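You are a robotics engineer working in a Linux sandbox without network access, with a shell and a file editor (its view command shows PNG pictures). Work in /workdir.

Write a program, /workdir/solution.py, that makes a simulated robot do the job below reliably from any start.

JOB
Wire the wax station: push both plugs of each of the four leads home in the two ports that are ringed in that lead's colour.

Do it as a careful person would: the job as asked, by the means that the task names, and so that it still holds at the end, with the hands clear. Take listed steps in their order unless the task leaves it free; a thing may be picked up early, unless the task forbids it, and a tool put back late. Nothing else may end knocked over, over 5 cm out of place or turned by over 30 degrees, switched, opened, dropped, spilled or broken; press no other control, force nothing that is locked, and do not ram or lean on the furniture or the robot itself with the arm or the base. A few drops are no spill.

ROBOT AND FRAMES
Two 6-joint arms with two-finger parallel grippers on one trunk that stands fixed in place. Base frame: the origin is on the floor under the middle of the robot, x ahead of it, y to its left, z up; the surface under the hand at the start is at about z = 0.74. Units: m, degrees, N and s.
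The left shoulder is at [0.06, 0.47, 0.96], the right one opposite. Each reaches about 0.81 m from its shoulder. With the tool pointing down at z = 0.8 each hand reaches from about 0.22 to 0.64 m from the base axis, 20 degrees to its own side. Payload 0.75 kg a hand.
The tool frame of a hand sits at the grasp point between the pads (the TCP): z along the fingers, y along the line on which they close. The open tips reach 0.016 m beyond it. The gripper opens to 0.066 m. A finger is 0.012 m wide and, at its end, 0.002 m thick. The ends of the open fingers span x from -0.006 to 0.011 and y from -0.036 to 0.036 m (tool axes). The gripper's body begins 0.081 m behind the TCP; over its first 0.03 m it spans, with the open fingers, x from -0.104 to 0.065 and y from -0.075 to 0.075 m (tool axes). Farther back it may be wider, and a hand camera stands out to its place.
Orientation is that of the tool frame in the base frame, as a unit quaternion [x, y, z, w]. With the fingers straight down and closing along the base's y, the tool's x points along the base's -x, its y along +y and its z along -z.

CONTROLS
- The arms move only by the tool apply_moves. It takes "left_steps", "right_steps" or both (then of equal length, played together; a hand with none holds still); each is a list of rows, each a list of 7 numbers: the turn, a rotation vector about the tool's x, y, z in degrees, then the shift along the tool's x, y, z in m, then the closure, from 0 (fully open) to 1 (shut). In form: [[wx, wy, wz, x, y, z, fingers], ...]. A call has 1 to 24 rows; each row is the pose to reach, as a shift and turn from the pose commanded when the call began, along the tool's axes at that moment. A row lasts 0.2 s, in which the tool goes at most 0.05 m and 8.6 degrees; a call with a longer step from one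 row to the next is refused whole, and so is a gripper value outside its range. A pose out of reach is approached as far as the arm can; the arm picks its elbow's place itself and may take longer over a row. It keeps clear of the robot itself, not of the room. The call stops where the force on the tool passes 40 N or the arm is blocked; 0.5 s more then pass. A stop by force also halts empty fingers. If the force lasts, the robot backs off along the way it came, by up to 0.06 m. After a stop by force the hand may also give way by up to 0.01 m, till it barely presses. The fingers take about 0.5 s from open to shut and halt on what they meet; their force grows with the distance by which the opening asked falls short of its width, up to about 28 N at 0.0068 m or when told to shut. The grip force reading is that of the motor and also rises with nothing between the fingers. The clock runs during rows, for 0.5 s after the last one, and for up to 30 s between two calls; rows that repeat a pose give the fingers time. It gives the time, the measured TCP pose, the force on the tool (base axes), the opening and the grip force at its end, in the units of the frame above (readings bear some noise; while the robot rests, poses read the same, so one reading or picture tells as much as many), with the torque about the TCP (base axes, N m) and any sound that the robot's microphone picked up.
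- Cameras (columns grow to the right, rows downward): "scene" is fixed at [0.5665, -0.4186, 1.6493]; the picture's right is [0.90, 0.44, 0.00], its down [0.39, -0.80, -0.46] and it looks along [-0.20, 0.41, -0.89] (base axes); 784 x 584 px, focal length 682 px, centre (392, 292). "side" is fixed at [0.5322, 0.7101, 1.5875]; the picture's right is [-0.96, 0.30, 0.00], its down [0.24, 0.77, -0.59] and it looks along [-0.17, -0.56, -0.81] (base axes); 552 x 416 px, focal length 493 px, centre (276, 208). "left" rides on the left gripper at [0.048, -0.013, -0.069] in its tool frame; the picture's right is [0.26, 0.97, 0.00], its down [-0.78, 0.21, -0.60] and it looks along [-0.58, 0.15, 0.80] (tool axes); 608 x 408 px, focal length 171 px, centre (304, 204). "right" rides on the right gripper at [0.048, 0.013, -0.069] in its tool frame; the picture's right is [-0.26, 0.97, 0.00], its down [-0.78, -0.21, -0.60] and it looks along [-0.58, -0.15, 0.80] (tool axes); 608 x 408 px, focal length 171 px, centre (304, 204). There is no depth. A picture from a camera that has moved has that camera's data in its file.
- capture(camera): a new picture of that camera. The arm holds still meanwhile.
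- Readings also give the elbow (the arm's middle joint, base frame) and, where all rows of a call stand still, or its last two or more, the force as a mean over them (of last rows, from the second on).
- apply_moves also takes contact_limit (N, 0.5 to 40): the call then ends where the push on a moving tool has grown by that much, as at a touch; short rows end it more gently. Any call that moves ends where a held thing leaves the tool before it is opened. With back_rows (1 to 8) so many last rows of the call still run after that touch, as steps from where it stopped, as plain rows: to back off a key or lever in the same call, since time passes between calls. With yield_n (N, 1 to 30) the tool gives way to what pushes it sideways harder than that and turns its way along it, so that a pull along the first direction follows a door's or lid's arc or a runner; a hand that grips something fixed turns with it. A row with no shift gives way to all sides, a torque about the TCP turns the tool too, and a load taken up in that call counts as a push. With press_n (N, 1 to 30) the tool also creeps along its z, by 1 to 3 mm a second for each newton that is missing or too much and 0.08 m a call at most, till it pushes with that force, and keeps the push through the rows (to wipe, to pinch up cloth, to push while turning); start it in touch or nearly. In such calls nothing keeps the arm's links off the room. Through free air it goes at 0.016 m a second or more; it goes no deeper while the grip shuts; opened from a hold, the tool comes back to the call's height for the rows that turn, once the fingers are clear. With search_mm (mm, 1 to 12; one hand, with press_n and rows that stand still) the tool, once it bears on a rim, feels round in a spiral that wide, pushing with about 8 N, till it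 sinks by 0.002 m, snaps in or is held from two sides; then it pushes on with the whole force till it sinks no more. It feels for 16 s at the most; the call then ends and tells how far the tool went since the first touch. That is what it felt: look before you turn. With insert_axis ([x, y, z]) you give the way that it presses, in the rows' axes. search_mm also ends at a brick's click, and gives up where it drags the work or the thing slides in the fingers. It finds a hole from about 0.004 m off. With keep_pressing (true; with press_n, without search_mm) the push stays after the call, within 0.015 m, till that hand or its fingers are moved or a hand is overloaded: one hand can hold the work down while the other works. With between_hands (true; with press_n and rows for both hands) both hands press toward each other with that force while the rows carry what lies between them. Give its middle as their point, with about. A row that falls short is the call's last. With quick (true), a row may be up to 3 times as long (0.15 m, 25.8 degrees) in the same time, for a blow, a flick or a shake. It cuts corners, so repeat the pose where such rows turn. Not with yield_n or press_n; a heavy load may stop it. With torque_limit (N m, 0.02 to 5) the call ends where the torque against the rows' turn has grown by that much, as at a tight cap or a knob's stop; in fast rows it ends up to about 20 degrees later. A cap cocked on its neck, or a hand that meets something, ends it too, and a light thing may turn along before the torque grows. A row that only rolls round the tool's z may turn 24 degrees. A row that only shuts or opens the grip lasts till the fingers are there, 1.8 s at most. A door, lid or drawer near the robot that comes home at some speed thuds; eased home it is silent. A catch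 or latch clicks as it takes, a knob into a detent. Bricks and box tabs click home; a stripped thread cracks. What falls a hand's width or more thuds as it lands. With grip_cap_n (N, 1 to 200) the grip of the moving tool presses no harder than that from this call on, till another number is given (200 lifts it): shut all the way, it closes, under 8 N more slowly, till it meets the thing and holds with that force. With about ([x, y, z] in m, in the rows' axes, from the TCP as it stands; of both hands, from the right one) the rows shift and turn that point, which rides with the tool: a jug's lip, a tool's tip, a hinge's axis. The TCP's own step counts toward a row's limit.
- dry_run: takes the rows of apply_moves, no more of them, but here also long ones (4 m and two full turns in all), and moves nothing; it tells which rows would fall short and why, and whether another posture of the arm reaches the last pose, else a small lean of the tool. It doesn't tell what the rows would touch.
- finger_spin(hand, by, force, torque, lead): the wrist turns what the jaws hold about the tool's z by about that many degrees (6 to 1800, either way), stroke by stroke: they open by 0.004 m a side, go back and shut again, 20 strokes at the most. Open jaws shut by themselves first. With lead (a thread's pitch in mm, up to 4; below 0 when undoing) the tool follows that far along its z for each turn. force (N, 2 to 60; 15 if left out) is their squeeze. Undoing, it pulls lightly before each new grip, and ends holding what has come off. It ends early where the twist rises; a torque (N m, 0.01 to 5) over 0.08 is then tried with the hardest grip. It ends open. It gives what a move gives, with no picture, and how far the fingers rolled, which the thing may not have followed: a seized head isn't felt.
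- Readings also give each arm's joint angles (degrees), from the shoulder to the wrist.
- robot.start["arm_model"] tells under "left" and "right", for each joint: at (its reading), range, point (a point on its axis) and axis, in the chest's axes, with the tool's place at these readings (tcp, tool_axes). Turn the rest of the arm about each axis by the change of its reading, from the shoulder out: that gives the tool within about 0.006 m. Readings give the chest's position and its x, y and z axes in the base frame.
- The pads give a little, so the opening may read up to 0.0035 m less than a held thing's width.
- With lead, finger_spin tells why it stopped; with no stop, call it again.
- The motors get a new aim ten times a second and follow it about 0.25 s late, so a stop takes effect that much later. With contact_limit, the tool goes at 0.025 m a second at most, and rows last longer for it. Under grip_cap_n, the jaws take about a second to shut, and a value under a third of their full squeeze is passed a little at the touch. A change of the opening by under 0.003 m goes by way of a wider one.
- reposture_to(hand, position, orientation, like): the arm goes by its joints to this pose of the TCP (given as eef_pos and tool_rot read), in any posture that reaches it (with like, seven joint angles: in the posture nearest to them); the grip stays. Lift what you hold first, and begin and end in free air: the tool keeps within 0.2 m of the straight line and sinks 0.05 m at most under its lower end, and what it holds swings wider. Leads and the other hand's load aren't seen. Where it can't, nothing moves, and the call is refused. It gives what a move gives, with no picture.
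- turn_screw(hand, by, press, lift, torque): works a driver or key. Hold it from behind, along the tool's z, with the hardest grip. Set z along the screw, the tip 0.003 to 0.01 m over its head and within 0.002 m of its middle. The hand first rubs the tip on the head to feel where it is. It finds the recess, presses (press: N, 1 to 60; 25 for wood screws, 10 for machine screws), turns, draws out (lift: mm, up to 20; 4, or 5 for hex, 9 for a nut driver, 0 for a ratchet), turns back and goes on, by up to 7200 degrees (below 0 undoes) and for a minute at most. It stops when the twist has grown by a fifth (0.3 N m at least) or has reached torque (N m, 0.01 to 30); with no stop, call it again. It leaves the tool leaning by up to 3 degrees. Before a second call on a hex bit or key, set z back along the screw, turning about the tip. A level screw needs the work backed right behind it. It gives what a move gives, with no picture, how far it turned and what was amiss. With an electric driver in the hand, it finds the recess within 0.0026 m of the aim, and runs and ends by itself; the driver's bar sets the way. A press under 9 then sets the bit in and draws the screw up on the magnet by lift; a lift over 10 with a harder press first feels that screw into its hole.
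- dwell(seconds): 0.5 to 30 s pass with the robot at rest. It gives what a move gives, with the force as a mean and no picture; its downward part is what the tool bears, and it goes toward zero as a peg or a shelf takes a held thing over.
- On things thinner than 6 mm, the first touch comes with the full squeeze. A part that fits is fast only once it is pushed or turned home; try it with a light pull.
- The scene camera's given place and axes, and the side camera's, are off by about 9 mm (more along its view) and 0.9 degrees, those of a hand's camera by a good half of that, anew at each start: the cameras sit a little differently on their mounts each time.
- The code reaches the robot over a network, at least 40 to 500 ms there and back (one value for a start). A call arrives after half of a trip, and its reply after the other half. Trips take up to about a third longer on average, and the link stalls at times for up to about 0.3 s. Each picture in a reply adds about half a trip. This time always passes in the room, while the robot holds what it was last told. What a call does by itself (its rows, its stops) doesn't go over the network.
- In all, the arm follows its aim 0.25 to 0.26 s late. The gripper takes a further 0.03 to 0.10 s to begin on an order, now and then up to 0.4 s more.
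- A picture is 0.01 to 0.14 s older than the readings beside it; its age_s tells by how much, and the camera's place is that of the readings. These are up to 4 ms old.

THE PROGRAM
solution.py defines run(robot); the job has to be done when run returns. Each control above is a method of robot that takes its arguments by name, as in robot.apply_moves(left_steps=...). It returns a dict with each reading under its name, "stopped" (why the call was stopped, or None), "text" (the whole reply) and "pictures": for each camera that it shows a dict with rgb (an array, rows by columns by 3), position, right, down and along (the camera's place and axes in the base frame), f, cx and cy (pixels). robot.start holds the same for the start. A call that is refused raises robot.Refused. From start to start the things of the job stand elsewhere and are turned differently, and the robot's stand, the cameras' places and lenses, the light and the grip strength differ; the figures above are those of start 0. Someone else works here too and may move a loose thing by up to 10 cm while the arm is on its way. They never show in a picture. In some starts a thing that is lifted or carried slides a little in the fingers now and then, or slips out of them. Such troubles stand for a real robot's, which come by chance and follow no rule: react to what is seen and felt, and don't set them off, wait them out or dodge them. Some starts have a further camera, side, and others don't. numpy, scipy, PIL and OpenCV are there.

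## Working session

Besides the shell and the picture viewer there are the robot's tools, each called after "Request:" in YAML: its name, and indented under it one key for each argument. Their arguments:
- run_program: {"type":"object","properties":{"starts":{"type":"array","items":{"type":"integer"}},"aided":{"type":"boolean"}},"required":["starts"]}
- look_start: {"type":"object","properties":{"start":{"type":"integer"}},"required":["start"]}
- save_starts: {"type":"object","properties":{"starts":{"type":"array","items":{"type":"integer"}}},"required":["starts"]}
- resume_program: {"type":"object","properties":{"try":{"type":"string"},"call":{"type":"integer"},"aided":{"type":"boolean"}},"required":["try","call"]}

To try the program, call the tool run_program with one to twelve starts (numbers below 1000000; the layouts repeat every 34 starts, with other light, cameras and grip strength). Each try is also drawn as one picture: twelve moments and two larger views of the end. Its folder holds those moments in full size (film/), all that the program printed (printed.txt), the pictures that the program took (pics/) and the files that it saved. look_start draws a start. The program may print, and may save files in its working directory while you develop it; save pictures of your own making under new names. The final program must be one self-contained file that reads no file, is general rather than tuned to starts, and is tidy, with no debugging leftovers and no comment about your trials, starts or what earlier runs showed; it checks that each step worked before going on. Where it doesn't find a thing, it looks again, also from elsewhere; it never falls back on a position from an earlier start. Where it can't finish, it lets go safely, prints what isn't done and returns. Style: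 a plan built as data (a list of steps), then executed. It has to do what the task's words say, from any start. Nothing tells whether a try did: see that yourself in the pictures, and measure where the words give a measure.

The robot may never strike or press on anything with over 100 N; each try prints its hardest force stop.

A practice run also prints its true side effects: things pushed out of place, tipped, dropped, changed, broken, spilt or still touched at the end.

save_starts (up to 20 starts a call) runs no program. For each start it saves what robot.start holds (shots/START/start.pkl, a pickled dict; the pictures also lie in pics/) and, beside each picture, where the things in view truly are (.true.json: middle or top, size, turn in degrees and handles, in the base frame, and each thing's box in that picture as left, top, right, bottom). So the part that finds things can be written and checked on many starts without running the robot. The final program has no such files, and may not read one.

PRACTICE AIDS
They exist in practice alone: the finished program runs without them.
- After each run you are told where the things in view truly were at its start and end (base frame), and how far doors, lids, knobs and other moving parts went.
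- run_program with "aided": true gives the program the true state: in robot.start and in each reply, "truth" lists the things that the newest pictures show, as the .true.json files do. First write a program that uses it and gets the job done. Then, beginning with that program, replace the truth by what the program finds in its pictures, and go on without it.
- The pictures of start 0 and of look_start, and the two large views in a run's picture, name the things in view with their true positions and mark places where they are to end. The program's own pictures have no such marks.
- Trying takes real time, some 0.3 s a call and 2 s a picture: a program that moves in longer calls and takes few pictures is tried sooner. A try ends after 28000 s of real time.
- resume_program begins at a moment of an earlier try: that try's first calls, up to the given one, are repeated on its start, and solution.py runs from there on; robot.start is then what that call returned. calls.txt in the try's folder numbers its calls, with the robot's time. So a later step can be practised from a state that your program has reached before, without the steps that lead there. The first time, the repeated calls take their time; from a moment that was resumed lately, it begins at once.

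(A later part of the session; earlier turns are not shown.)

```bash
cd /workdir && cat src/60_job.py
```

```text
# ---------------------------------------------------------------- the job

# Poses of the left hand from which the rings are sighted, mirrored for the right: x, y, z, yaw, tilt.
PARK = (0.32, 0.45, 1.02, 0, 0)
SURVEYS = [
    [(0.44, 0.40, 0.97, 0, 25), (0.36, 0.22, 0.92, 0, 40), (0.36, 0.13, 0.83, 90, 40), (0.36, 0.05, 0.92, 90, 5),
     (0.44, -0.03, 0.97, 0, 40), (0.36, 0.05, 0.87, -90, 5), (0.43, 0.13, 0.92, 0, 25), PARK],
    [(0.40, y, 0.90, 10, 22) for y in (0.48, 0.36, 0.24, 0.12, 0.02)] + [PARK],
    [(0.38, y, 0.87, -40, 20) for y in (0.55, 0.42, 0.30, 0.18, 0.06)] + [PARK]]
# Places (x, y) looked at in search of plugs, and the camera's distance from them.
SEARCHES = [([(0.30, 0.42), (0.44, 0.42), (0.44, 0.14), (0.30, 0.14)], 0.26),
            ([(0.36, 0.58), (0.24, 0.30), (0.48, 0.30), (0.38, 0.20), (0.48, 0.06), (0.24, 0.06)], 0.19)]
# Shifts across the port (left, up) at which the pin is offered to it, and the forces of a push.
NUDGES = np.array([(0, 0), (0, 0), (0, 0.0015), (0, -0.0015), (0.0015, 0), (-0.0015, 0)])
FORCES = (4, 8, 12, 16, 20, 24, 28, 32, 36)
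# How far the readings advance, and rise, for each newton of a push on something that does not yield.
ARM_GIVE, ARM_RISE = 0.0001, 0.00004
TOW_FORCE, HELD_BACK = 25, 0.02
HOPELESS = 5.0
MOST_TRIES, MOST_TOWS, MOST_SEARCHES, MOST_PLANS = 12, 4, 4, 200


def departures(*sizes):
    """Starts for fit_plug: the guess itself, and both ways by each size, or twice that, in its own direction."""
    return np.r_[np.zeros((1, 5)), [way * row for row in np.diag(sizes) if row.any() for way in (1, -1, 2, -2)]]


class Job:
    """Builds plans, as lists of (step, arguments...), from what is known so far, and carries them out."""

    def __init__(self, robot):
        self.robot = robot
        self.arms = {side: Arm(robot, side) for side in NAMES}
        self.row = Row(self.arms)
        self.table = Table(self.row)
        self.views, self.past, self.tries, self.snagged = [], [], Counter(), set()
        self.busy, self.under_way = 1, None

    # ---- plans

    def next_plan(self):
        """The next list of steps; empty once all is done, or nothing more can be."""
        ports = self.row.ports
        if not ports:
            return self.plan_survey()
        self.listen()
        if any(port.state == "unsure" for port in ports):
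            return self.inspections("unsure")
        if self.missing() and not self.tries["search"]:
            return self.plan_search()
        move = min(filter(None, map(self.lead_move, HUES)), key=self.patience, default=None)
        if move is None:
            return self.plan_search() or self.plan_last_check()
        if not move.plug.fresh:
            return [(self.review, move.plug, 0.0)]
        if move.tail is not None and not move.tail.plug.fresh:
            return [(self.review, move.tail.plug, 0.09)]
        return self.plan_move(move)

    def inspections(self, state):
        return [(self.inspect, port) for port in self.row.ports[::self.busy] if port.state == state]

    def plan_last_check(self):
        """The hand first goes well clear, since a lead that hangs on a finger may tug at a plug as it comes off."""
        steps = self.inspections("pushed")
        return steps and [(self.park, self.arms[self.busy])] + steps

    def plan_survey(self):
        self.tries["survey"] += 1
        if self.tries["survey"] > len(SURVEYS):
            return []
        poses = SURVEYS[self.tries["survey"] - 1]
        sightings = [(self.sight, arm, pose) for arm in self.arms.values() for pose in poses]
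        return sightings + [(self.calibrate,)] + self.search_steps(*SEARCHES[0])

    def plan_search(self):
        if not self.missing() or self.tries["search"] >= MOST_SEARCHES:
            return []
        self.tries["search"] += 1
        return self.search_steps(*SEARCHES[(self.tries["search"] - 1) % len(SEARCHES)])

    def search_steps(self, places, distance):
        return [(self.search, x, side * y, distance) for side in (self.busy, -self.busy) for x, y in places]

    def plan_move(self, move):
        take = [(self.begin, move), (self.hover, move), (self.grasp, move)]
        finish = [(self.let_go, move.arm), (self.inspect, move.port, move)]
        if move.port.filled and move.tail is None and (move.port.snapped or self.tries[move.port, "press"] % 3):
            return take + [(self.press, move, move.port)] + finish
        take += [(self.draw_out if move.port.filled else self.lift, move)]
        if move.tail is not None:
            take += [(self.tow, move)]
        if move.kind == "lay":
            return take + [(self.lay_down, move.arm, move.port), (self.let_go, move.arm)]
        return take + [(self.seat, move)] + finish

    def lead_move(self, colour):
        """The best next move for one lead, if it needs any.

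        A plug that has towed towards the middle of the row is laid down: on its way back it would hook other leads.
        """
        loose, seated = self.table.loose(colour), self.row.seated(colour)
        plugs = list(loose)
        if len(loose + seated) == 1 and (loose or self.tries["search"] >= MOST_SEARCHES):
            plugs.append(self.table.hidden_end(*loose, *seated))
        plugs.sort(key=lambda plug: -plug.centre[1])
        moves = [best_move(self.table, plug, port, self.past) if plug in loose else Move(np.inf, plug, port)
                 for plug, port in zip(plugs, self.row.free(colour))]
        if self.tries[colour, "tow"] < MOST_TOWS:
            for move in moves:
                move.stuck = move.cost > HOPELESS or move.port in self.snagged or boxed_in(self.table, move.plug)
            for move, other in itertools.permutations(moves, 2):
                move.tail = other if other.stuck or overshoot(other.plug, other.port) > 0.05 else None
        tail = next((move for move in moves if move.stuck), None)
        for port in self.row.ports:
            if port.colour == colour and (port.state == "loose" or port.filled and tail):
                moves.append(replace(self.port_move(port), tail=tail, cost=HOPELESS * bool(tail)))
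        for move in moves:
            if move.tail and move.tail.port is self.row.outer([move.port, move.tail.port]):
                move.roll = None
        moves = [move for move in moves if np.isfinite(move.cost) and self.tries[move.port] < MOST_TRIES]
        return min(moves, key=self.drawbacks, default=None)

    def drawbacks(self, move):
        """What speaks against a move among those for its lead. The plug for the outer port goes first."""
        if move.port.filled:
            return move.cost
        inner = move.port is not self.row.outer(self.row.free(move.port.colour))
        return (move.cost + 3 * inner + 0.2 * (move.arm.side != self.busy) + 5 * move.stuck
                + 8 * self.table.crowding(move.plug, patch((6, 27), (0.75, 6)), own_from=0.01))

    def patience(self, move):
        """How well a move can wait. A lead that is half done or bars the ports goes first."""
        colour = move.port.colour
        nearest = min(map(self.row.distance, self.table.loose(colour)), default=0)
        pressing = self.row.seated(colour) or nearest <= 0.05
        return (10 * nearest + 0.5 * move.cost + 0.2 * (not move.plug.fresh)
                + (0 if pressing else 2.5 + hindrance(self.table, colour)))

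    def port_move(self, port):
        """The best way to take hold of the plug in a port."""
        (cost, roll), arm = min(((seating(self.table, arm, port, BEST_GRIP.hold), arm) for arm in self.arms.values()),
                                key=lambda pair: pair[0][0])
        return Move(cost, port.plug(), port, arm, replace(BEST_GRIP, roll=roll, press=0.0), roll)

    def missing(self):
        return any(len(self.table.loose(port.colour)) < len(self.row.free(port.colour))
                   for port in self.row.ports if not port.filled and self.tries[port] < MOST_TRIES)

    def execute(self, plan):
        """Runs the steps in turn; after a setback it frees the hands and leaves the rest."""
        for step, *arguments in plan:
            try:
                step(*arguments)
            except (Setback, self.robot.Refused) as reason:
                print(f"Step '{step.__name__}' failed: {reason}.")
                if step != self.sight and step != self.search:
                    return self.recover(isinstance(reason, Snag))

    def recover(self, snagged):
        """Puts down what is held. A snagged plug goes back where it lay, so that its lead is slack again."""
        move, self.under_way = self.under_way, None
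        if move is None or move.arm.closure < 0.9:
            return
        if snagged:
            self.snagged.add(move.port)
        if move.arm.hold is not None and move.arm.gap > EMPTY_GAP:
            back = snagged and move.plug.centre[2] < self.row.table + PORT_HEIGHT / 2
            self.execute([(self.set_down, move.arm, move.plug, move.grip.roll) if back
                          else (self.lay_down, move.arm, move.port)])
        self.execute([(self.let_go, move.arm)])

    # ---- moving and looking

    def station(self, arm, pose):
        x, y, z, yaw, tilt = pose
        return np.array([x, arm.side * y, z]), attitude(arm.side * yaw * DEG, tilt * DEG)

    def travel(self, arm, position, axes, gap=None):
        goal = arm.solve(position, axes)
        if not np.isfinite(goal).all():
            raise Setback(f"out of the {arm.name} arm's reach")
        arm.follow(route(self.table, arm, goal, max(arm.gap, gap or 0))[1:], gap)
        if arm.hold is not None and norm(arm.pose()[0] - position) > HELD_BACK:
            arm.sag = np.zeros(6)
            raise Snag("the lead holds the plug back")

    def park(self, arm):
        position, axes = self.station(arm, PARK)
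        if norm(arm.pose()[0] - position) > 0.05:
            self.travel(arm, position, axes)

    def go(self, arm, position, axes, gap=None):
        """Takes a hand to a pose, with the other one out of its way."""
        self.park(self.arms[-arm.side])
        self.busy = arm.side
        self.travel(arm, position, axes, gap)

    def look(self, arm):
        view = arm.look()
        self.row.note(view)
        return view

    def sight(self, arm, pose):
        self.go(arm, *self.station(arm, pose), gap=0.0)
        self.views.append(self.look(arm))

    def calibrate(self):
        if not self.row.discover():
            raise Setback("not all rings are in sight")
        self.row.calibrate(reach=0.06)
        self.row.calibrate()
        for view in self.views:
            view.locate()
            self.table.study(view)

    def look_down(self, target, distance):
        options = [(*viewpoint(self.table, arm, target, distance), arm) for arm in self.arms.values()]
        cost, position, axes, arm = min(options, key=lambda option: option[0] + 0.5 * (option[3].side != self.busy))
        if not np.isfinite(cost):
            raise Setback("no hand can look there")
        self.go(arm, position, axes, gap=OPEN_GAP)
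        self.table.study(self.look(arm))

    def search(self, x, y, distance):
        if self.missing():
            self.look_down(np.array([x, y, self.row.table]), distance)

    def review(self, plug, behind):
        """Sees afresh how a plug lies, and what lies round it, with the view centred so far behind it."""
        self.table.plugs.remove(plug)
        self.look_down(plug.centre - behind * plug.axes[:, 0], 0.19 + behind / 3)

    # ---- handling a plug

    def begin(self, move):
        """Counts the try, and marks all that it may disturb to be seen again."""
        print(f"{move.port.colour.capitalize()} plug, {move.arm.name} hand: {move.kind} it.")
        self.under_way = move
        self.past.append(move)
        self.tries[move.port] += 1
        self.tries["search"] = 0
        for plug in self.table.plugs:
            plug.fresh = False
        for port in self.row.ports:
            port.state = "pushed" if port.state == "home" else port.state
        self.row.calibrate()

    def hover(self, move):
        """Stops just over the plug and sees exactly how it lies."""
        arm, grip, thought = move.arm, move.grip, move.plug
        self.go(arm, *tool_pose(thought, grip.hold, grip.roll, HOVER), gap=grip.gap)
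        view = self.look(arm)
        if move.port.filled:
            move.plug = self.find_seated(move.port, view)
            return
        fits = fit_loose_plug(view, thought, view.clear(), starts=departures(0.005, 0.004, 0, 0, 0))
        plug, sureness = max(fits, key=lambda fit: fit[1])
        if sureness < 0.46:
            self.table.doubts.append(thought)
            raise Setback("the plug is not where it was")
        self.table.plugs.remove(thought)
        if (norm((plug.centre - thought.centre)[:2]) > 0.015 or plug.axes[:, 0] @ thought.axes[:, 0] < 0.85
                or squeeze(self.table, grip.gap, tool_pose(plug, grip.hold, grip.roll)) > 1):
            self.table.plugs.append(plug)
            raise Setback("the plug lies otherwise than it seemed")
        move.plug = plug

    def grasp(self, move):
        arm, grip = move.arm, move.grip
        press = np.clip(grip.press + self.row.table + PLUG_RADIUS - move.plug.centre[2], 0, grip.press)
        above, on = (tool_pose(move.plug, grip.hold, grip.roll, height) for height in (0.015, -press))
        down = unit(on[0] - above[0])
        arm.settle(*above, down, within=0.0012)
        arm.advance(*on, down, rows=3)
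        arm.grip(0.0)
        if not (0.0095 < arm.gap < 0.0135 if move.kind == "seat" else arm.gap > EMPTY_GAP):
            if not move.port.filled:
                self.table.plugs.append(replace(move.plug, fresh=False))
            raise Setback("the fingers did not close on the plug alone")
        held = move.plug.seen_from(*arm.pose())
        along, across = unit(held.axes[:, 0] * [1, 0, 1]), grip.hold.axes[:, 1]
        arm.hold = Plug(held.colour, held.centre * [1, 0, 1], np.c_[along, across, np.cross(along, across)])

    def lift(self, move):
        """Draws the plug back from under whatever lies on its nose, and up."""
        back = -0.012 * frame_along(move.plug.axes[:, 0])[:, 0]
        tight = squeeze(self.table, move.arm.gap, (move.arm.pose()[0] + back + HOVER / 2 * Z, move.arm.pose()[1]))
        move.arm.rise(HOVER, 0.0 if tight else back)
        move.arm.held()

    def tow(self, move):
        """Draws the lead's other plug out from under what lies across it, as far as it comes along easily."""
        arm, tail = move.arm, move.tail.plug
        self.tries[move.port.colour, "tow"] += 1
        self.snagged.discard(move.tail.port)
        goal = arm.solve(*towing_pose(self.table, arm, move.tail))
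        arm.follow(route(self.table, arm, goal, arm.gap)[1:], free=False, may_stop=True, contact_limit=TOW_FORCE)
        end = towed(self.table, tail, arm.held().centre)
        tail.centre, tail.axes = end.centre, end.axes

    def lay_down(self, arm, port):
        self.set_down(arm, best_spot(self.table, arm, port), 0.0)

    def set_down(self, arm, spot, roll):
        self.go(arm, *tool_pose(spot, arm.hold, roll, HOVER))
        arm.advance(*tool_pose(spot, arm.hold, roll), -Z, rows=4)
        self.table.plugs.append(replace(spot, fresh=False))

    def let_go(self, arm):
        arm.hold = None
        arm.relax()
        arm.grip(OPEN_GAP)
        arm.rise(HOVER)

    # ---- seating a plug

    def listen(self):
        """What was heard since last asked. After a pop, any plug may have come out."""
        heard = ""
        for arm in self.arms.values():
            heard, arm.heard = heard + arm.heard, ""
        for port in self.row.ports:
            if port.filled and "pop" in heard:
                port.state, port.snapped = "unsure", False
        return heard

    def find_held(self, arm, view):
        """Sees how the plug really lies between the fingers."""
        plug, share = fit_plug(view, arm.held(), (0.003, 0.0005, 0.0018, 0.12, 0.04),
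                               view.clear(fingers=(-arm.side,)), departures(0.005, 0, 0.003, 10 * DEG, 0))
        if share < 0.36 or arm.gap < 0.008:
            raise Setback("the plug does not lie well in the fingers")
        arm.hold = plug.seen_from(*arm.pose())
        return plug

    def find_port(self, port, view, plug):
        """The port as this picture shows it, beside the plug."""
        return replace(port, position=port.position + ring_offset(view, port, view.clear(plugs=[plug])))

    def find_seated(self, port, view):
        """Sees from above how a port's plug sits, and sets the port's state by that.

        Each press that leaves it no deeper makes a small gap likelier to be an error of sight.
        """
        self.listen()
        seen, clear = self.find_port(port, view, port.plug()), view.clear()
        plug, share = fit_plug(view, seen.plug(-0.001), (0.004, 0.001, 0.0007, 0.08, 0.08), clear,
                               departures(0.004, 0, 0, 0, 4 * DEG))
        if share < 0.5 and fill(view, seen.plug(-0.003), clear) < 0.5:
            port.state, port.snapped = "empty", False
            raise Setback(f"a {port.colour} port is empty")
        allowed = min(0.0007 + 0.0004 * self.tries[port, "press"], 0.0025 if port.snapped else 0.0012)
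        home = port.snapped if share < 0.35 else -seen.gauge(plug)[0] < allowed
        port.state = "home" if home else "loose"
        return seen.plug() if share < 0.35 else plug

    def choose_roll(self, move, rolls):
        cost, move.roll = seating(self.table, move.arm, move.port, move.arm.hold, rolls)
        if not np.isfinite(cost):
            raise Setback("the plug cannot be seated as it lies in the fingers")

    def seat(self, move):
        """Lines the pin up with the port by sight and presses it in; after a miss it tries a little aside."""
        arm, port = move.arm, move.port
        for nudge in NUDGES:
            self.choose_roll(move, ROLLS)
            self.go(arm, *tool_pose(port.plug(-ARRIVAL), arm.hold, move.roll))
            view = self.look(arm)
            target = self.find_port(port, view, self.find_held(arm, view))
            target.position = target.position + frame_along(target.axis)[:, 1:] @ nudge
            self.choose_roll(move, np.array([move.roll]))
            port.state = "unsure"
            self.offer(move, target)
            if self.press(move, target):
                return
            self.draw_out(move)
        raise Snag("the plug does not go in")

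    def offer(self, move, target):
        """Brings the tip of the pin to the port's mouth in short steps. If it strays, it aims off and starts over."""
        arm, aim = move.arm, replace(target)
        for _ in range(3):
            poses = [tool_pose(aim.plug(-PINS[aim.colour] - short), arm.hold, move.roll)
                     for short in (0.012, 0.009, 0.006, 0.003, 0.0)]
            arm.settle(*poses[0], aim.axis, within=0.0015)
            for pose in poses[1:-1]:
                arm.creep(*pose, aim.axis)
            arm.advance(*poses[-1], aim.axis)
            _, astray = target.gauge(arm.held())
            if norm(astray) < 0.0013:
                return
            aim.position = aim.position - 0.6 * astray

    def press(self, move, target):
        """Presses harder and harder till the plug snaps home, steering it back if it cocks.

        Tells whether the pin is in the port.
        """
        arm, port, aim = move.arm, move.port, replace(target)
        self.listen()
        port.state = "unsure"
        depth = start = target.gauge(arm.held())[0]
        for force in FORCES:
            arm.advance(*tool_pose(aim.plug(depth), arm.hold, move.roll), aim.axis, force)
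            depth, astray = target.gauge(arm.held())
            if "snap" in self.listen():
                arm.advance(*tool_pose(aim.plug(depth), arm.hold, move.roll), aim.axis, force)
                port.snapped = True
                break
            outside = target is not port and depth < 0.003 - PINS[port.colour]
            unyielding = force > 30 or force > 10 and depth - start < ARM_GIVE * force
            if outside and (unyielding or norm(astray) > 0.0045):
                return False
            if depth > 0.003 or norm(astray) > 0.006:
                break
            astray = astray - ARM_RISE * force * Z
            aim.position = target.position - unit(astray) * np.clip(1.5 * (norm(astray) - 0.0008), 0, 0.003)
        self.tries[port, "press"] += 1
        return True

    def draw_out(self, move):
        """Draws the pin straight out of the port, or off the face."""
        arm, port = move.arm, move.port
        self.listen()
        port.state, port.snapped = "unsure", False
        for force in (0, 0, 6, 12, 18, 18, 18, 18):
            if port.gauge(arm.held())[0] < -PINS[port.colour] - 0.003:
                port.state, arm.heard = "empty", ""
                return
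            arm.advance(arm.pose()[0] - 0.007 * port.axis, arm.pose()[1], -port.axis, force)
        arm.hold = None
        raise Setback("the plug sticks in the port")

    def inspect(self, port, just_left=None):
        """Checks from above that a port's plug is home."""
        move, port.state = just_left or self.port_move(port), "pushed"
        if not just_left:
            self.go(move.arm, *tool_pose(move.plug, move.grip.hold, move.roll, HOVER), gap=OPEN_GAP)
        self.find_seated(port, move.arm.look())
        if port.state != "home":
            raise Setback(f"a {port.colour} plug is loose")
        if just_left:
            port.state = "pushed"

    def report(self):
        undone = [port for port in self.row.ports if port.state != "home"]
        if not self.row.ports:
            print("Not done: the ports were not found, so no lead is wired.")
        elif not undone:
            print("Done: all eight plugs are home.")
        for port in undone:
            print(f"Not done: no plug is seen home in the {port.colour} port at y = {port.position[1]:.2f} m.")


def run(robot):
    job = Job(robot)
    for _ in range(MOST_PLANS):
        plan = job.next_plan()
        if not plan:
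            break
        job.execute(plan)
    for arm in job.arms.values():
        job.execute([(job.park, arm), (arm.grip, FULL_GAP)])
    job.report()
```

```bash
cd /workdir && cat src/40_table.py src/50_planning.py
```

```text
# ---------------------------------------------------------------- the table

# Where a plug lying along x shows its colour from above, and where it does not.
PLUG_PATTERN = [(patch((-12, 12), (1.5, 4.5)), 1.0), (patch((-25, -16), (0.75, 0.75)), 0.35),
                (patch((17, 23), (1.5, 4.5)), -0.35), (patch((-12, 12), (10.5, 12)), -0.5),
                (patch((-23, -18.5), (6.5, 8)), -0.2)]


class Table:
    """What lies on the table: a map of the leads' colours from above, and the loose plugs."""
    CELL, CORNER, SHAPE = 0.0015, np.array([0.14, -0.81]), (380, 1080)

    def __init__(self, row):
        self.row, self.plugs, self.doubts = row, [], []
        self.cover = {colour: np.zeros(self.SHAPE, np.float32) for colour in HUES}

    def read(self, layer, places):
        return sample(layer, ((places[..., :2] - self.CORNER) / self.CELL)[..., ::-1])

    def loose(self, colour):
        return [plug for plug in self.plugs if plug.colour == colour]

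    def hidden_end(self, plug):
        """Where the other plug of a lead must lie if it is not to be seen: at the lead's farthest reach."""
        cells = self.CORNER + self.CELL * np.argwhere(self.cover[plug.colour] > 0.5)
        cells = np.r_[cells[cells[:, 0] < self.row.ports[0].position[0]], [plug.centre[:2]]]
        reach = norm(cells - plug.centre[:2])
        end = np.r_[cells[np.argmax(reach * (reach < LEAD_LENGTH + 0.02))], self.row.table + PLUG_RADIUS]
        return Plug(plug.colour, end, frame_along(end - plug.centre))

    def blocks(self):
        """The devices, seated plugs and the robot's stand, as (origin, axes, low corner, high corner)."""
        ports = self.row.ports
        blocks = [(np.zeros(3), np.eye(3), (-0.3, -0.8, 0.7), (0.175, 0.8, 0.833))]
        blocks += [(shoulder(side), np.eye(3), (-width, -width, -0.2), (width, width, top))
                   for side in NAMES for width, top in ((0.118, -0.105), (0.07, 0.08))]
        if not ports:
            return blocks + [(np.zeros(3), np.eye(3), (0.46, -0.8, 0.7), (0.8, 0.8, 0.92))]
        for port in ports:
            place = port.position, frame_along(port.axis)
            blocks.append((*place, (0, -0.049, -0.1), (0.12, 0.049, 0.042)))
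            if min(norm(port.position - end.position) for end in (ports[0], ports[-1])) < 0.08:
                blocks.append((*place, (0.014, -0.04, -0.1), (0.12, 0.04, 0.125)))
            if port.filled:
                blocks.append((*place, (-0.05, -0.008, -0.012), (0, 0.008, 0.008)))
        return blocks

    def clearance(self, points):
        """Least distance of each set of points from all that stands fixed, the table aside."""
        least = np.inf
        for origin, axes, low, high in self.blocks():
            local = (points - origin) @ axes
            beyond = np.maximum(low - local, local - high)
            least = np.minimum(least, (norm(beyond.clip(0)) + beyond.max(axis=-1).clip(max=0)).min(axis=-1))
        return least

    def study(self, view):
        """Brings the map and the list of loose plugs up to date where the picture shows the table."""
        level = self.row.table + PLUG_RADIUS
        cells = self.CORNER + self.CELL * np.moveaxis(np.indices(self.SHAPE), 0, -1)
        near = norm(cells - view.position[:2]) < 1.1 * (view.position[2] - level)
        points = np.c_[cells[near], np.full(near.sum(), level)]
        clear = view.clear(plugs=[port.plug() for port in self.row.ports if port.filled])
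        pixels = view.project(points)
        shown = (sample(clear, pixels) > 0) & (self.clearance(points[:, None]) > 0)
        seen = np.zeros(self.SHAPE, bool)
        seen[near] = shown
        for colour, mask in view.masks.items():
            self.cover[colour][seen] = sample(np.float32(mask), pixels[shown])
        found = [pair for colour in filter(self.row.free, HUES) for pair in self.find_plugs(view, clear, colour, seen)]
        kept = [plug for plug in self.plugs
                if not sample(clear, view.project(plug.points(PLUG_WHOLE))).all()
                or not self.read(np.float32(near), plug.points(PLUG_WHOLE)).all()]
        self.plugs = []
        for plug, _ in sorted(found + [(plug, 0.65) for plug in kept], key=lambda pair: -pair[1]):
            same = self.loose(plug.colour)
            apart = all(norm(other.centre - plug.centre) > (0.04 if plug in kept or other in kept else 0.012)
                        for other in same)
            if apart and len(same) < len(self.row.free(plug.colour)):
                self.plugs.append(plug)

    def find_plugs(self, view, clear, colour, seen):
        """Plugs of one colour in the part of the map just seen, each with how sure it is."""
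        own = self.cover[colour] * seen
        body = np.maximum(own, 0.7 * np.max(list(self.cover.values()), axis=0))
        thick = cv2.blur(own, (7, 7)) > 0.72
        labels, count = ndimage.label(thick)
        turns = about(Z, np.arange(36) * 10 * DEG)
        nudges = lattice(np.arange(-9, 10, 1.5), np.arange(-9, 10, 1.5)) / 1000
        for cell in ndimage.center_of_mass(thick, labels, range(1, count + 1)):
            middles = self.CORNER + self.CELL * np.array(cell) + nudges
            score = sum(weight * self.read(body if weight > 0 else own,
                                           middles[:, None, None] + points @ transposed(turns[:, :2, :2])).mean(axis=-1)
                        for points, weight in PLUG_PATTERN)
            where, turn = np.unravel_index(score.argmax(), score.shape)
            if score.max() > 0.85:
                guess = Plug(colour, np.r_[middles[where], self.row.table + PLUG_RADIUS], turns[turn])
                fits = fit_loose_plug(view, guess, clear, reaches=(3, 2, 2))
                plug, sureness = fits[0][0], max(sureness for _, sureness in fits)
                if sureness > min(0.42 + 0.12 * sum(plug.resembles(doubt) for doubt in self.doubts), 0.7):
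                    yield plug, sureness

    def crowding(self, plug, points, own_from=0.0):
        """Share of these points, in a plug's own axes, on which leads lie; its own only so far out."""
        turn = frame_along(plug.axes[..., 0])[..., :2, :2]
        places = plug.centre[..., None, :2] + points @ transposed(turn)
        layers = [self.read(layer, places) * ((abs(points[:, 1]) >= own_from) | (colour != plug.colour))
                  for colour, layer in self.cover.items()]
        return np.max(layers, axis=0).mean(axis=-1)


# ---------------------------------------------------------------- choosing grips, postures and routes

HOVER, ARRIVAL = 0.032, 0.03
SLACK_SPAN, TOW, FARTHEST_ASIDE, LOOP_DEPTH = 0.42, 0.14, 0.55, 0.24
ROLLS = np.arange(-40, 41, 5) * DEG
DETOUR = 1.5


@dataclass(eq=False)
class Grip:
    """A way of taking a plug: how it then lies in the tool frame, and how the hand comes down on it."""
    hold: Plug
    roll: float
    gap: float
    press: float
    footprint: np.ndarray
    firm: bool
    cost: float


def make_grip(firm, tilt, roll, along, gap, floor=0.0):
    """Grip with the fingertips at floor over the table; given in degrees and millimetres.

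    A negative tilt turns the hand round. Only a firm grip, which leans well forward, can seat a plug.
    """
    axes = attitude(np.pi * (tilt < 0), abs(tilt) * DEG)
    position = along / 1000 * X - axes @ [0.001, 0, 0.0125]
    fingers = np.vstack([finger_points(2 * PLUG_RADIUS, side) for side in (1, -1)])
    lowest = ((position + fingers @ axes.T) @ about(X, roll * DEG)[2]).min()
    position[2] += (floor / 1000 - PLUG_RADIUS - lowest) / np.cos(roll * DEG)
    middle = along - 0.12 * tilt
    cost = abs(roll) / 30 + abs(along) / 20 + (24 - gap) / 15 + floor / 10
    cost += (30 - tilt) / 25 if firm else DETOUR + 0.1 * (tilt < 0)
    return Grip(Plug("", np.zeros(3), np.eye(3)).seen_from(position, axes), roll * DEG, gap / 1000,
                0.0 if floor else 0.0025, patch((middle - 7.5, middle + 7.5), (0.75, 8 if floor else gap / 2 + 3.5)),
                firm, cost)


GRIPS = sorted((make_grip(*choice) for choice in itertools.chain(
    itertools.product([True], (30, 22), (0, 8, -8, 15, -15), (0, 3, -3), (24, 19)),
    itertools.product([False], (5, -5, 25, -25), (0, 12, -12, 24, -24), (0, 8, -8, -19), [19]),
    itertools.product([False], (5, -5), [0], (0, 8, -8), [19], [4.5]))), key=lambda grip: grip.cost)
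BEST_GRIP = GRIPS[0]


@dataclass(eq=False)
class Move:
    """Which arm takes a plug, and how. With a roll it seats the plug; without, it lays it down handier.

    If a tail is given, the move for the lead's other plug, it first tows that plug to a better place.
    """
    cost: float
    plug: Plug
    port: Port
    arm: Arm = None
    grip: Grip = None
    roll: float = None
    tail: "Move" = None
    stuck: bool = False

    @property
    def kind(self):
        return "lay" if self.roll is None else "seat"


def tool_pose(plug, hold, roll=0.0, height=0.0):
    """Pose of the tool that holds a level plug in its place, rolled about it and raised off it."""
    turn = frame_along(plug.axes[..., 0]) @ about(X, roll)
    axes = turn @ hold.axes.T
    return plug.centre + height * turn[..., 2] - axes @ hold.centre, axes


def strain(arm, *poses):
    """Cost of taking up these poses: nothing at ease, 1 at the ends of the joints' ranges."""
    margin = np.min([joint_margin(arm.solve(*pose)) for pose in poses], axis=0)
    return np.where(margin > 0, (1 - margin / (16 * DEG)).clip(0), np.inf)


def posed(points, position, axes):
    return position[..., None, :] + points @ transposed(axes)


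def squeeze(table, gap, *poses, ample=0.008):
    """Cost of the hand's nearness to fixed things in these poses."""
    room = np.min([table.clearance(posed(hand_points(gap), *pose)) for pose in poses], axis=0)
    return np.where(room > 0, (1 - room / ample).clip(0), np.inf)


def seating(table, arm, port, hold, rolls=ROLLS):
    """Cost and roll of the best way for an arm to seat a plug that it holds so."""
    poses = [tool_pose(port.plug(depth), hold, rolls, height) for depth, height in ((0, 0), (-ARRIVAL, 0), (0, HOVER))]
    costs = strain(arm, *poses) + squeeze(table, OPEN_GAP, *poses, ample=0.005) + 0.5 * (rolls / (40 * DEG)) ** 2
    return costs.min(), rolls[costs.argmin()]


def boxed_in(table, plug):
    """Whether a plug lies too near fixed things for a firm grip."""
    return squeeze(table, OPEN_GAP, tool_pose(plug, BEST_GRIP.hold, np.array([-15, 0, 15]) * DEG)).min() > 0.6


def overshoot(plug, port):
    """How far a plug has to be carried back along its own lead, which hooks all that lies across that part."""
    return np.maximum((plug.centre[..., 1] - port.position[1]) * plug.axes[..., 1, 0], 0)


def hindrance(table, colour):
    """How much this lead, once wired, would be in the way of the plugs by which the other leads are first taken."""
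    row, cost = table.row, 0
    high, low = (port.position[1] for port in row.ports if port.colour == colour)
    for other in HUES:
        if other != colour and table.loose(other) and row.free(other):
            port = row.outer(row.free(other))
            plug = max(table.loose(other), key=lambda plug: plug.centre[1] * row.aside(port.position))
            covered = low - 0.035 < plug.centre[1] < high + 0.035 and row.distance(plug) < LOOP_DEPTH
            cost += 4 * covered + 2 * (low < port.position[1] < high)
    return cost


def best_move(table, plug, port, past):
    """The cheapest way to get a plug into its port or on its way there; what past moves tried costs more."""
    grips = Counter(move.grip for move in past if move.plug.resembles(plug))
    kinds = Counter(move.kind for move in past if move.port is port)
    seats, best = {}, Move(np.inf, plug, port)
    for grip in GRIPS:
        if grip.cost >= best.cost:
            break
        poses = [tool_pose(plug, grip.hold, grip.roll, height) for height in (0, HOVER)]
        crowd = table.crowding(plug, grip.footprint, own_from=0.0095)
        base = grip.cost + 0.7 * grips[grip] + min(25 * crowd, 1.5) + 5 * crowd
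        if base < best.cost:
            base += 1.5 * squeeze(table, grip.gap, *poses)
        for arm in table.row.arms.values() if base < best.cost else ():
            cost, roll = base + strain(arm, *poses), None
            options = [(cost + DETOUR * grip.firm + 0.5 * kinds["lay"], None)]
            if grip.firm and cost < best.cost:
                key = arm, grip.hold.axes.tobytes()
                seats[key] = seats.get(key) or seating(table, arm, port, grip.hold)
                options.append((cost + seats[key][0] + 0.5 * kinds["seat"], seats[key][1]))
            cost, roll = min(options, key=lambda option: option[0])
            if cost < best.cost:
                best = Move(cost, plug, port, arm, grip, roll)
    return best


def best_spot(table, arm, port):
    """A free place to lay the held plug, from which it can be taken firmly and seated."""
    row, hold, now = table.row, arm.hold, arm.held()
    grid = lattice(np.arange(0.26, port.position[0] - 0.07, 0.02), np.arange(-0.5, 0.51, 0.02),
                   np.arange(-90, 91, 30) * DEG)
    spots = Plug(port.colour, np.c_[grid[:, :2], np.full(len(grid), row.table + PLUG_RADIUS)],
                 about(Z, grid[:, 2]))
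    laying, taking = ([tool_pose(spots, held, 0.0, height) for height in (0, HOVER)] for held in (hold, BEST_GRIP.hold))
    costs = strain(arm, *laying) + 3 * norm(spots.centre - now.centre) + 0.5 * norm(spots.axes[..., 0] - now.axes[:, 0])
    costs += np.min([seating(table, taker, port, BEST_GRIP.hold)[0] + strain(taker, *taking)
                     for taker in row.arms.values()], axis=0)
    costs += 20 * table.crowding(spots, patch((-30, 33), (0.75, 22))[::5])
    for other in row.seated(port.colour) + table.loose(port.colour):
        span, bend = norm(spots.centre - other.centre), norm(unit(spots.centre - other.centre) - spots.axes[..., 0])
        costs += 15 * (span + 0.1 * bend - SLACK_SPAN).clip(0) + 2 * (0.75 * SLACK_SPAN - span).clip(0) + 0.7 * bend
    for k in np.argsort(costs)[:np.isfinite(costs).sum()]:
        poses = [(positions[k], axes[k]) for positions, axes in laying + taking]
        if squeeze(table, OPEN_GAP, *poses, ample=0.012) == 0:
            return Plug(spots.colour, spots.centre[k], spots.axes[k])
    raise Setback("there is no free place to lay the plug")


def towed(table, tail, head):
    """Where a plug comes to lie when the other end of its lead is taken to this place."""
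    span = (head - tail.centre) * [1, 1, 0]
    drawn = np.maximum(norm(span) - LEAD_LENGTH + 2 * (head[..., 2] - table.row.table) ** 2, 0)[..., None]
    return Plug(tail.colour, tail.centre + drawn * unit(span), frame_along(np.where(drawn, -span, tail.axes[:, 0])))


def towing_pose(table, arm, tail):
    """Where to take the held plug, so that its lead draws the tail to a free place abreast of its port."""
    row, now = table.row, arm.held()
    grid = lattice(np.arange(0.26, tail.port.position[0] - 0.1, 0.03), np.arange(-0.7, 0.71, 0.02),
                   row.table + np.arange(0.07, 0.3, 0.04), np.arange(-90, 91, 45) * DEG)
    grid = grid[abs(row.aside(grid)) < FARTHEST_ASIDE]
    positions, axes = tool_pose(Plug(now.colour, grid[:, :3], about(Z, grid[:, 3])), arm.hold)
    ends = towed(table, tail.plug, grid[:, :3])
    drawn = norm(ends.centre - tail.plug.centre)
    costs = 30 * np.maximum(overshoot(ends, tail.port), TOW * tail.stuck - drawn) + 6 * drawn
    costs += 20 * (0.14 - row.distance(ends)).clip(0) + 20 * (0.28 - ends.centre[:, 0]).clip(0)
    costs += 15 * table.crowding(ends, patch((-45, 27), (0.75, 19))[::11], own_from=np.inf)
    costs += strain(arm, (positions, axes)) + 2 * norm(grid[:, :3] - now.centre) + 4 * grid[:, 2]
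    costs += 0.3 * abs(grid[:, 3] - heading(now.axes[:, 0]))
    return positions[costs.argmin()], axes[costs.argmin()]


def viewpoint(table, arm, target, distance):
    """Cost and pose of the best way for a hand's camera to look down on the target, past the fingers."""
    tilt, roll, farther = lattice(np.arange(-15, 36, 10) * DEG, np.arange(-40, 41, 10) * DEG, (0, 0.05, 0.1)).T
    axes, ray = attitude(0.0, tilt, roll), about(Y, -8 * DEG)[:, 2]
    positions = target - apply(axes, camera_mount(arm.side)[0] + (distance + farther[:, None]) * ray)
    costs = (strain(arm, (positions, axes)) + squeeze(table, OPEN_GAP, (positions, axes), ample=0.03) * 3
             + 5 * (1 + (axes @ ray)[:, 2]) + 4 * farther)
    return costs.min(), positions[costs.argmin()], axes[costs.argmin()]


def route(table, arm, goal, gap):
    """A joint path to the goal that arches over the leads and keeps the hand off all fixed things."""
    points = hand_points(gap) if arm.hold is None else np.r_[hand_points(gap), arm.hold.points(PLUG_WHOLE[::4])]
    phase = np.linspace(0, np.pi, 33)[:, None]
    share, arch = (1 - np.cos(phase)) / 2, np.sin(phase)
    swing = arm.joints + share * (goal - arm.joints)
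    curve, axes = arm.pose(swing)
    line = curve[0] + share * (curve[-1] - curve[0])
    best, best_slack = None, -0.008
    for (up, back), base, solved in itertools.product(
            ((0, 0), (0.02, 0), (0.04, 0), (0.06, 0.03), (0.1, 0), (0.1, 0.06), (0.16, 0.1)), (line, curve), (6, 3)):
        path = np.c_[arm.solve(base + arch * (up * Z - back * table.row.inward), axes)[:, :solved], swing[:, solved:]]
        margins = joint_margin(path)
        if margins.min() < min(margins[0], margins[-1], 0) - 3 * DEG or abs(np.diff(path, axis=0)).max() > 25 * DEG:
            continue
        positions, turns = arm.pose(path)
        hands = posed(points, positions, turns)
        room = np.array([table.clearance(hands), hands[..., 2].min(axis=-1) - table.row.table - 0.045])
        needed = np.minimum(*(room[:, [end]] + 0.35 * norm(positions - positions[end]) for end in (0, -1)))
        slack = (room - needed.clip(max=0.015)).min()
        if slack > -0.002:
            return path
        if slack > best_slack:
            best, best_slack = path, slack
    if best is None:
        raise Setback(f"the {arm.name} arm has no clear way")
    return best
```

```bash
cd /workdir && python3 dev/br.py 020_start147 | cut -c1-200 | head -150
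```

```text
[0 t0 p0] PLAN 
[33 t68 p16] red [510.8 354.4 785.4] 0.6 5
[33 t68 p16] yellow [511.5 294.5 785.4] 0.6 5
[33 t68 p16] yellow [513.3 138.7 785.4] 0.7 10
[33 t68 p16] red [514. 82.5 785.4] 0.7 8
[33 t68 p16] green [514.7 26.4 785.4] 0.7 8
[33 t68 p16] blue [515.3 -29.6 785.4] 0.7 8
[33 t68 p16] blue [517.1 -165.3 785.5] 0.7 3
[33 t68 p16] green [518.8 -295.3 785.5] 0.8 6
[33 t68 p16] [0.7 0.1 -0.3 -0.4 0.3 -2.5] [-1.2 -1.3 -5.4] [0.2 0.1 -0.]
[33 t68 p16] [1. 0.4 -0.6 -0.9 -2.3 -0.9] [-5. 4.6 8.] [-0.2 0.1 -0.1]
[33 t68 p16] PLAN  g[281, -353, 746]-96 r[448, -175, 746]-80 b[490, -152, 746]-87 y[395, -72, 746]-85 y[355, 419, 746]97 r[350, 299, 746]108 b[462, 334, 746]90 g[334, 132, 746]83
[33 t68 p16] MOVE cost 3.28 b[490, -152, 746]-87 port y -0.165 hold [1.6 0. 14.1] tilt 22 roll 15 gap 0.024 seat 0 tail b[462, 334, 746]90! crowd 0.04
      right hand: seat it.
      p17 fit [1. -1.4 -0.1] p-1.3 y0.4 s0.98 S down [-1.7 -0.3 4.3] gap 11.7
[42 t124 p17] towed to [252. -456. 941.] tail b[362, -45, 746]75?
      p18 fit [-2.8 0. -0.1] p0.3 y-0.8 s0.92 ring[0 0.] S 0:-18.2(-0.7,0.1) 0:-14.7(0.0,0.8) 0:-12.0(0.1,-0.5) 0:-9.9(0.2,-0.5) 4:-8.7(0.3,-0.6) 8:-7.5 12:-7.0 16:-6.2 20:-4.8 SNAP 24:-0.9 24:-0.1 ri
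      p19 fit [1.2 -0.4 0.2] p-2.3 y1.3 s0.76 (review)
[63 t162 p20] PLAN  y[396, -72, 746]-86 g[281, -353, 746]-96? r[448, -175, 746]-80? y[355, 419, 746]97? r[350, 299, 746]108? g[334, 132, 746]83?
[69 t177 p23] PLAN  b[420, -37, 747]36 y[396, -70, 746]-85 g[280, -353, 746]-97 y[355, 419, 746]97? r[350, 299, 746]108? g[334, 132, 746]83? r[446, -165, 746]-80
[69 t177 p23] MOVE cost 2.34 b[420, -37, 747]36 port y -0.030 hold [8.2 0. 9.1] tilt 25 roll 0 gap 0.019 seat None tail None crowd 0.00
      right hand: lay it.
      p24 fit [0.7 -2.7 0.2] p-4.0 y6.8 s0.83 S down [0.9 0.5 2.1] gap 11.8 down [1.4 1. 2.3] (review)
[84 t218 p25] PLAN  y[396, -72, 746]-85 b[362, 0, 746]61 g[333, 136, 746]85 g[280, -353, 746]-97? y[355, 419, 746]97? r[350, 299, 746]108? r[446, -165, 746]-80?
[84 t218 p25] MOVE cost 0.39 b[362, 0, 746]61 port y -0.029 hold [0.9 0. 12.2] tilt 22 roll 0 gap 0.024 seat 10 tail None crowd 0.00
      right hand: seat it.
      p26 fit [-0.4 -0.5 1.1] p-0.5 y-0.5 s0.97 S down [0. -0.3 1.8] gap 11.8
      p27 fit [0.5 0. 0.2] p0.9 y-0.1 s0.85 ring[-0.1 -0.] S 0:-19.0(0.0,0.0) 0:-14.6(-1.0,-0.5) 0:-12.9(-1.1,-0.7) 0:-10.3(0.7,-0.4) 4:-10.0(0.9,-0.3) 8:-9.4 12:-7.7 16:-6.9 20:-5.4 24:-4.7 BLK 28:-2
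      p28 fit [1.2 -0.2 0.3] p-1.8 y1.1 s0.75 (review) (review)
[117 t287 p30] PLAN  g[333, 134, 746]84 g[280, -356, 746]-96 y[396, -72, 746]-85? y[355, 419, 746]97? r[350, 299, 746]108? r[446, -165, 746]-80?
[117 t287 p30] MOVE cost 0.30 g[280, -356, 746]-96 port y -0.295 hold [1.7 0. 13.8] tilt 30 roll -8 gap 0.024 seat -10 tail g[333, 134, 746]84 crowd 0.00
      right hand: seat it.
      p31 fit [0.4 0.2 1.3] p-0.2 y-0.1 s0.94 S down [3.2 2.5 2.1] gap 11.5
[125 t314 p31] towed to [259. -452. 821.] tail g[319, 26, 746]83?
      p32 fit [-1.1 0.1 -0.1] p-0.1 y-0.6 s0.75 ring[0 -0.] S 0:-18.8(-0.7,-0.3) 0:-15.3(-1.0,-0.6) 0:-12.0(-0.7,-0.3) 0:-9.6(0.5,-0.4) 4:-9.3(0.6,-0.3) 8:-6.9 12:-6.2 16:-5.7 20:-4.7 24:-4.0 28:-2.5 
      p33 fit [0.4 -0.1 0.3] p-1.9 y-0.2 s0.81 (review)
[147 t353 p34] PLAN  g[319, 30, 746]70 y[396, -72, 746]-85? y[355, 419, 746]97? r[350, 299, 746]108? r[446, -165, 746]-80?
[147 t353 p34] MOVE cost 0.70 g[319, 30, 746]70 port y 0.026 hold [1.7 0. 13.8] tilt 30 roll 8 gap 0.024 seat 25 tail None crowd 0.00
      right hand: seat it.
      p35 fit [-0.3 0. 0.9] p-0.3 y-0.2 s0.97 S down [0.6 0.1 2.7] gap 11.6
      p36 fit [-0.2 0.1 -0.3] p-0.1 y-0.7 s0.75 ring[-0.3 -0.1] S 0:-18.4(0.2,-0.2) 0:-15.4(-1.2,-1.1) 0:-11.8(-0.6,0.1) 0:-10.5(0.3,-0.5) 4:-10.0(0.4,-0.5) 8:-9.1 12:-7.9 16:-7.5 20:-5.4 BLK 24:-5.0 
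      p37 fit [1.2 -0.6 0.2] p-1.0 y2.5 s0.78 (review) (review)
[180 t423 p39] PLAN  r[449, -181, 746]-81 y[397, -76, 747]-86 y[357, 420, 746]96 r[351, 303, 746]109
[180 t423 p39] MOVE cost 0.13 r[351, 303, 746]109 port y 0.355 hold [1.2 0. 12.8] tilt 30 roll 0 gap 0.024 seat 15 tail r[449, -181, 746]-81! crowd 0.00
      left hand: seat it.
      p40 fit [0.2 0.5 0.8] p-0.5 y0.1 s0.96 S down [2.2 -1.5 2.5] gap 11.6
[189 t461 p40] towed to [314. 548. 819.] tail r[402, 73, 746]-80?
      p41 fit [-0.4 0. 0.6] p4.4 y0.0 s0.58 ring[0.1 0.1] S 0:-18.3(0.7,-0.1) 0:-14.9(-1.1,0.0) 0:-11.8(1.4,0.1) 0:-8.8(1.4,0.0) S 0:-18.0(-1.1,-0.2) 0:-15.7(-0.9,0.4) 0:-11.9(0.6,0.1) 0:-9.0(-0.2,-0.
      p42 fit [1.1 0.1 0.2] p-2.1 y0.8 s0.67 (review)
[215 t506 p43] PLAN  r[418, 32, 746]-63 y[397, -81, 747]-86 y[357, 420, 746]96?
[215 t506 p43] MOVE cost 0.32 r[418, 32, 746]-63 port y 0.083 hold [0.9 0. 12.2] tilt 22 roll 0 gap 0.024 seat 0 tail None crowd 0.00
      left hand: seat it.
      p44 fit [-0.5 -0.2 1.] p-0.4 y0.1 s0.97 S down [0.8 -0.8 2.7] gap 11.7
      p45 fit [1.4 -0. 1.4] p2.1 y-0.2 s0.70 ring[-0.1 0.2] S 0:-17.6(-0.6,-0.6) 0:-15.3(-0.4,-0.1) 0:-12.4(-0.2,-0.2) 0:-8.6(-0.3,1.0) 4:-7.2(-0.2,0.8) 8:-6.1 12:-4.9 16:-4.4 SNAP 20:-0.6 20:0.9 ring
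      p46 fit [0.8 0. 0.2] p-1.5 y0.1 s0.69 (review) (review)
[243 t563 p48] PLAN  y[396, -76, 746]-86 y[356, 419, 746]97
[243 t563 p48] MOVE cost 0.03 y[356, 419, 746]97 port y 0.295 hold [1.2 0. 12.8] tilt 30 roll 0 gap 0.024 seat 10 tail y[396, -76, 746]-86 crowd 0.00
      left hand: seat it.
      p49 fit [0.2 0.3 0.4] p-0.8 y-0.1 s0.99 S down [0.6 -0.1 3.1] gap 11.9
[252 t598 p49] towed to [347. 556. 980.] tail y[377, 167, 746]-86?
      p50 fit [-0.8 0.2 1.2] p3.2 y0.9 s0.69 ring[-0.2 0.1] S 0:-22.8(0.3,-0.4) 0:-19.6(-0.4,-0.0) 0:-17.2(-0.3,0.6) 0:-12.3(-0.1,0.8) 4:-10.8(0.0,0.9) 8:-10.4 12:-8.7 16:-5.1 20:-2.9 SNAP 24:0.2 24:1
      p51 fit [1. 0. 0.2] p-1.0 y0.2 s0.81 (review)
[274 t636 p52] PLAN  y[378, 154, 746]-74
[274 t636 p52] MOVE cost 0.27 y[378, 154, 746]-74 port y 0.139 hold [1.7 0. 13.8] tilt 30 roll -8 gap 0.024 seat 0 tail None crowd 0.00
      left hand: seat it.
      p53 fit [0.4 0.1 1.] p0.1 y-0.1 s0.98 S down [1.5 0.5 3.6] gap 11.3
      p54 fit [0.1 0. 0.8] p-0.4 y0.5 s0.78 ring[0.2 0.1] S 0:-22.0(0.1,-0.5) 0:-19.0(0.0,0.1) 0:-15.4(0.0,0.5) 0:-12.1(0.3,0.0) 4:-10.4(-0.4,0.1) 8:-9.5 12:-7.0 16:-5.2 20:-4.1 24:-3.2 SNAP 28:-0.2 2
      p55 fit [0.6 0.1 0.2] p-0.2 y-0.4 s0.84
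[301 t690 p55] PLAN 
      ring[0 -0.]
      p56 fit [0.5 -0.1 0.2] p-0.6 y0.7 s0.74 ring[-0.2 0.3]
      p57 fit [0.7 0. 0.2] p-0.5 y0.1 s0.81 ring[-0.2 0.4]
      p58 fit [0.7 0.1 0.2] p-0.3 y-0.3 s0.83 ring[-0.1 0.3]
      p59 fit [0.5 0.1 0.2] p-0.9 y0.3 s0.76 ring[-0.1 0.1]
      p60 fit [1. -0.8 0.2] p-1.2 y2.7 s0.74 ring[0.1 0.1]
      p61 fit [0.8 -0.3 0.4] p-1.2 y1.1 s0.80 ring[0 0.2]
      p62 fit [0.9 -0.4 0.3] p-1.5 y1.0 s0.83 ring[0.2 0.1]
      p63 fit [0. 0.1 0.3] p-0.9 y-0.1 s0.79
[319 t733 p63] PLAN 
[322 t740 p63] ** Done: all eight plugs are home.
[322 t740 p63] END real 1150 cpu 110
     
```

```bash
cd /workdir && python3 dev/br.py 020_start147 | grep -n "p32 fit"; python3 dev/br.py 020_start147 | grep  "p36 fit"; cat dev/pr.py; ls runs/020_start147; tail -30 runs/020_start147/printed.txt
```

```text
35:      p32 fit [-1.1 0.1 -0.1] p-0.1 y-0.6 s0.75 ring[0 -0.] S 0:-18.8(-0.7,-0.3) 0:-15.3(-1.0,-0.6) 0:-12.0(-0.7,-0.3) 0:-9.6(0.5,-0.4) 4:-9.3(0.6,-0.3) 8:-6.9 12:-6.2 16:-5.7 20:-4.7 24:-4.0 28:-2.5 SNAP 32:-1.2 32:-0.8 ring[0.1 -0.]
      p36 fit [-0.2 0.1 -0.3] p-0.1 y-0.7 s0.75 ring[-0.3 -0.1] S 0:-18.4(0.2,-0.2) 0:-15.4(-1.2,-1.1) 0:-11.8(-0.6,0.1) 0:-10.5(0.3,-0.5) 4:-10.0(0.4,-0.5) 8:-9.1 12:-7.9 16:-7.5 20:-5.4 BLK 24:-5.0 BLK SNAP 28:-2.2 BLK 28:-1.3 ring[-0.2 0.1]
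"""pr.py runs: press sequences and inspection depths"""
import sys,re,glob,collections
for r in sys.argv[1:]:
  for d in sorted(glob.glob(f'/workdir/runs/{r}*')):
    cur=None; seq=''; lat=''
    print('==',d.split('/')[-1])
    for l in open(d+'/dbg.txt'):
        s=re.sub(r'^\[.*?\] +','',l.strip()); s=re.sub(r' +',' ',s).replace('[ ','[').replace(' ]',']')
        if s.startswith('** ') and 'plug, ' in s: cur=s[3]+s.split(', ')[1][0].upper()
        if s.startswith('feed'):
            m=re.match(r'feed (\S+) \[(.*?)\]',s); v=[float(x) for x in m[2].split()]; F=float(m[1])
            if m[1] in('0.0','0'): seq=f'{cur} {v[0]:.1f}({v[1]:.1f},{v[2]:.1f})'
            elif F>0: seq+=f' {v[0]:.1f}'; lat=f'{F:.0f}N ({v[1]:.1f},{v[2]:.1f})'
        elif s.startswith('HEARD'): seq+=' '+s[6:].upper()
        elif s.startswith('STOP'): seq+=' B' if 'blocked' in s else ' STOP'
        elif s.startswith(('ring','** Step')) and lat: print(seq,'|',lat); seq=cur+' '; lat=''
        if s.startswith('** Step'): print('     ',s)
calls.txt
dbg.txt
film
film.png
log.pkl
pics
printed.txt
solution.py
Blue plug, right hand: seat it.
Blue plug, right hand: lay it.
Blue plug, right hand: seat it.
Green plug, right hand: seat it.
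Green plug, right hand: seat it.
Red plug, left hand: seat it.
Red plug, left hand: seat it.
Yellow plug, left hand: seat it.
Yellow plug, left hand: seat it.
Done: all eight plugs are home.
```

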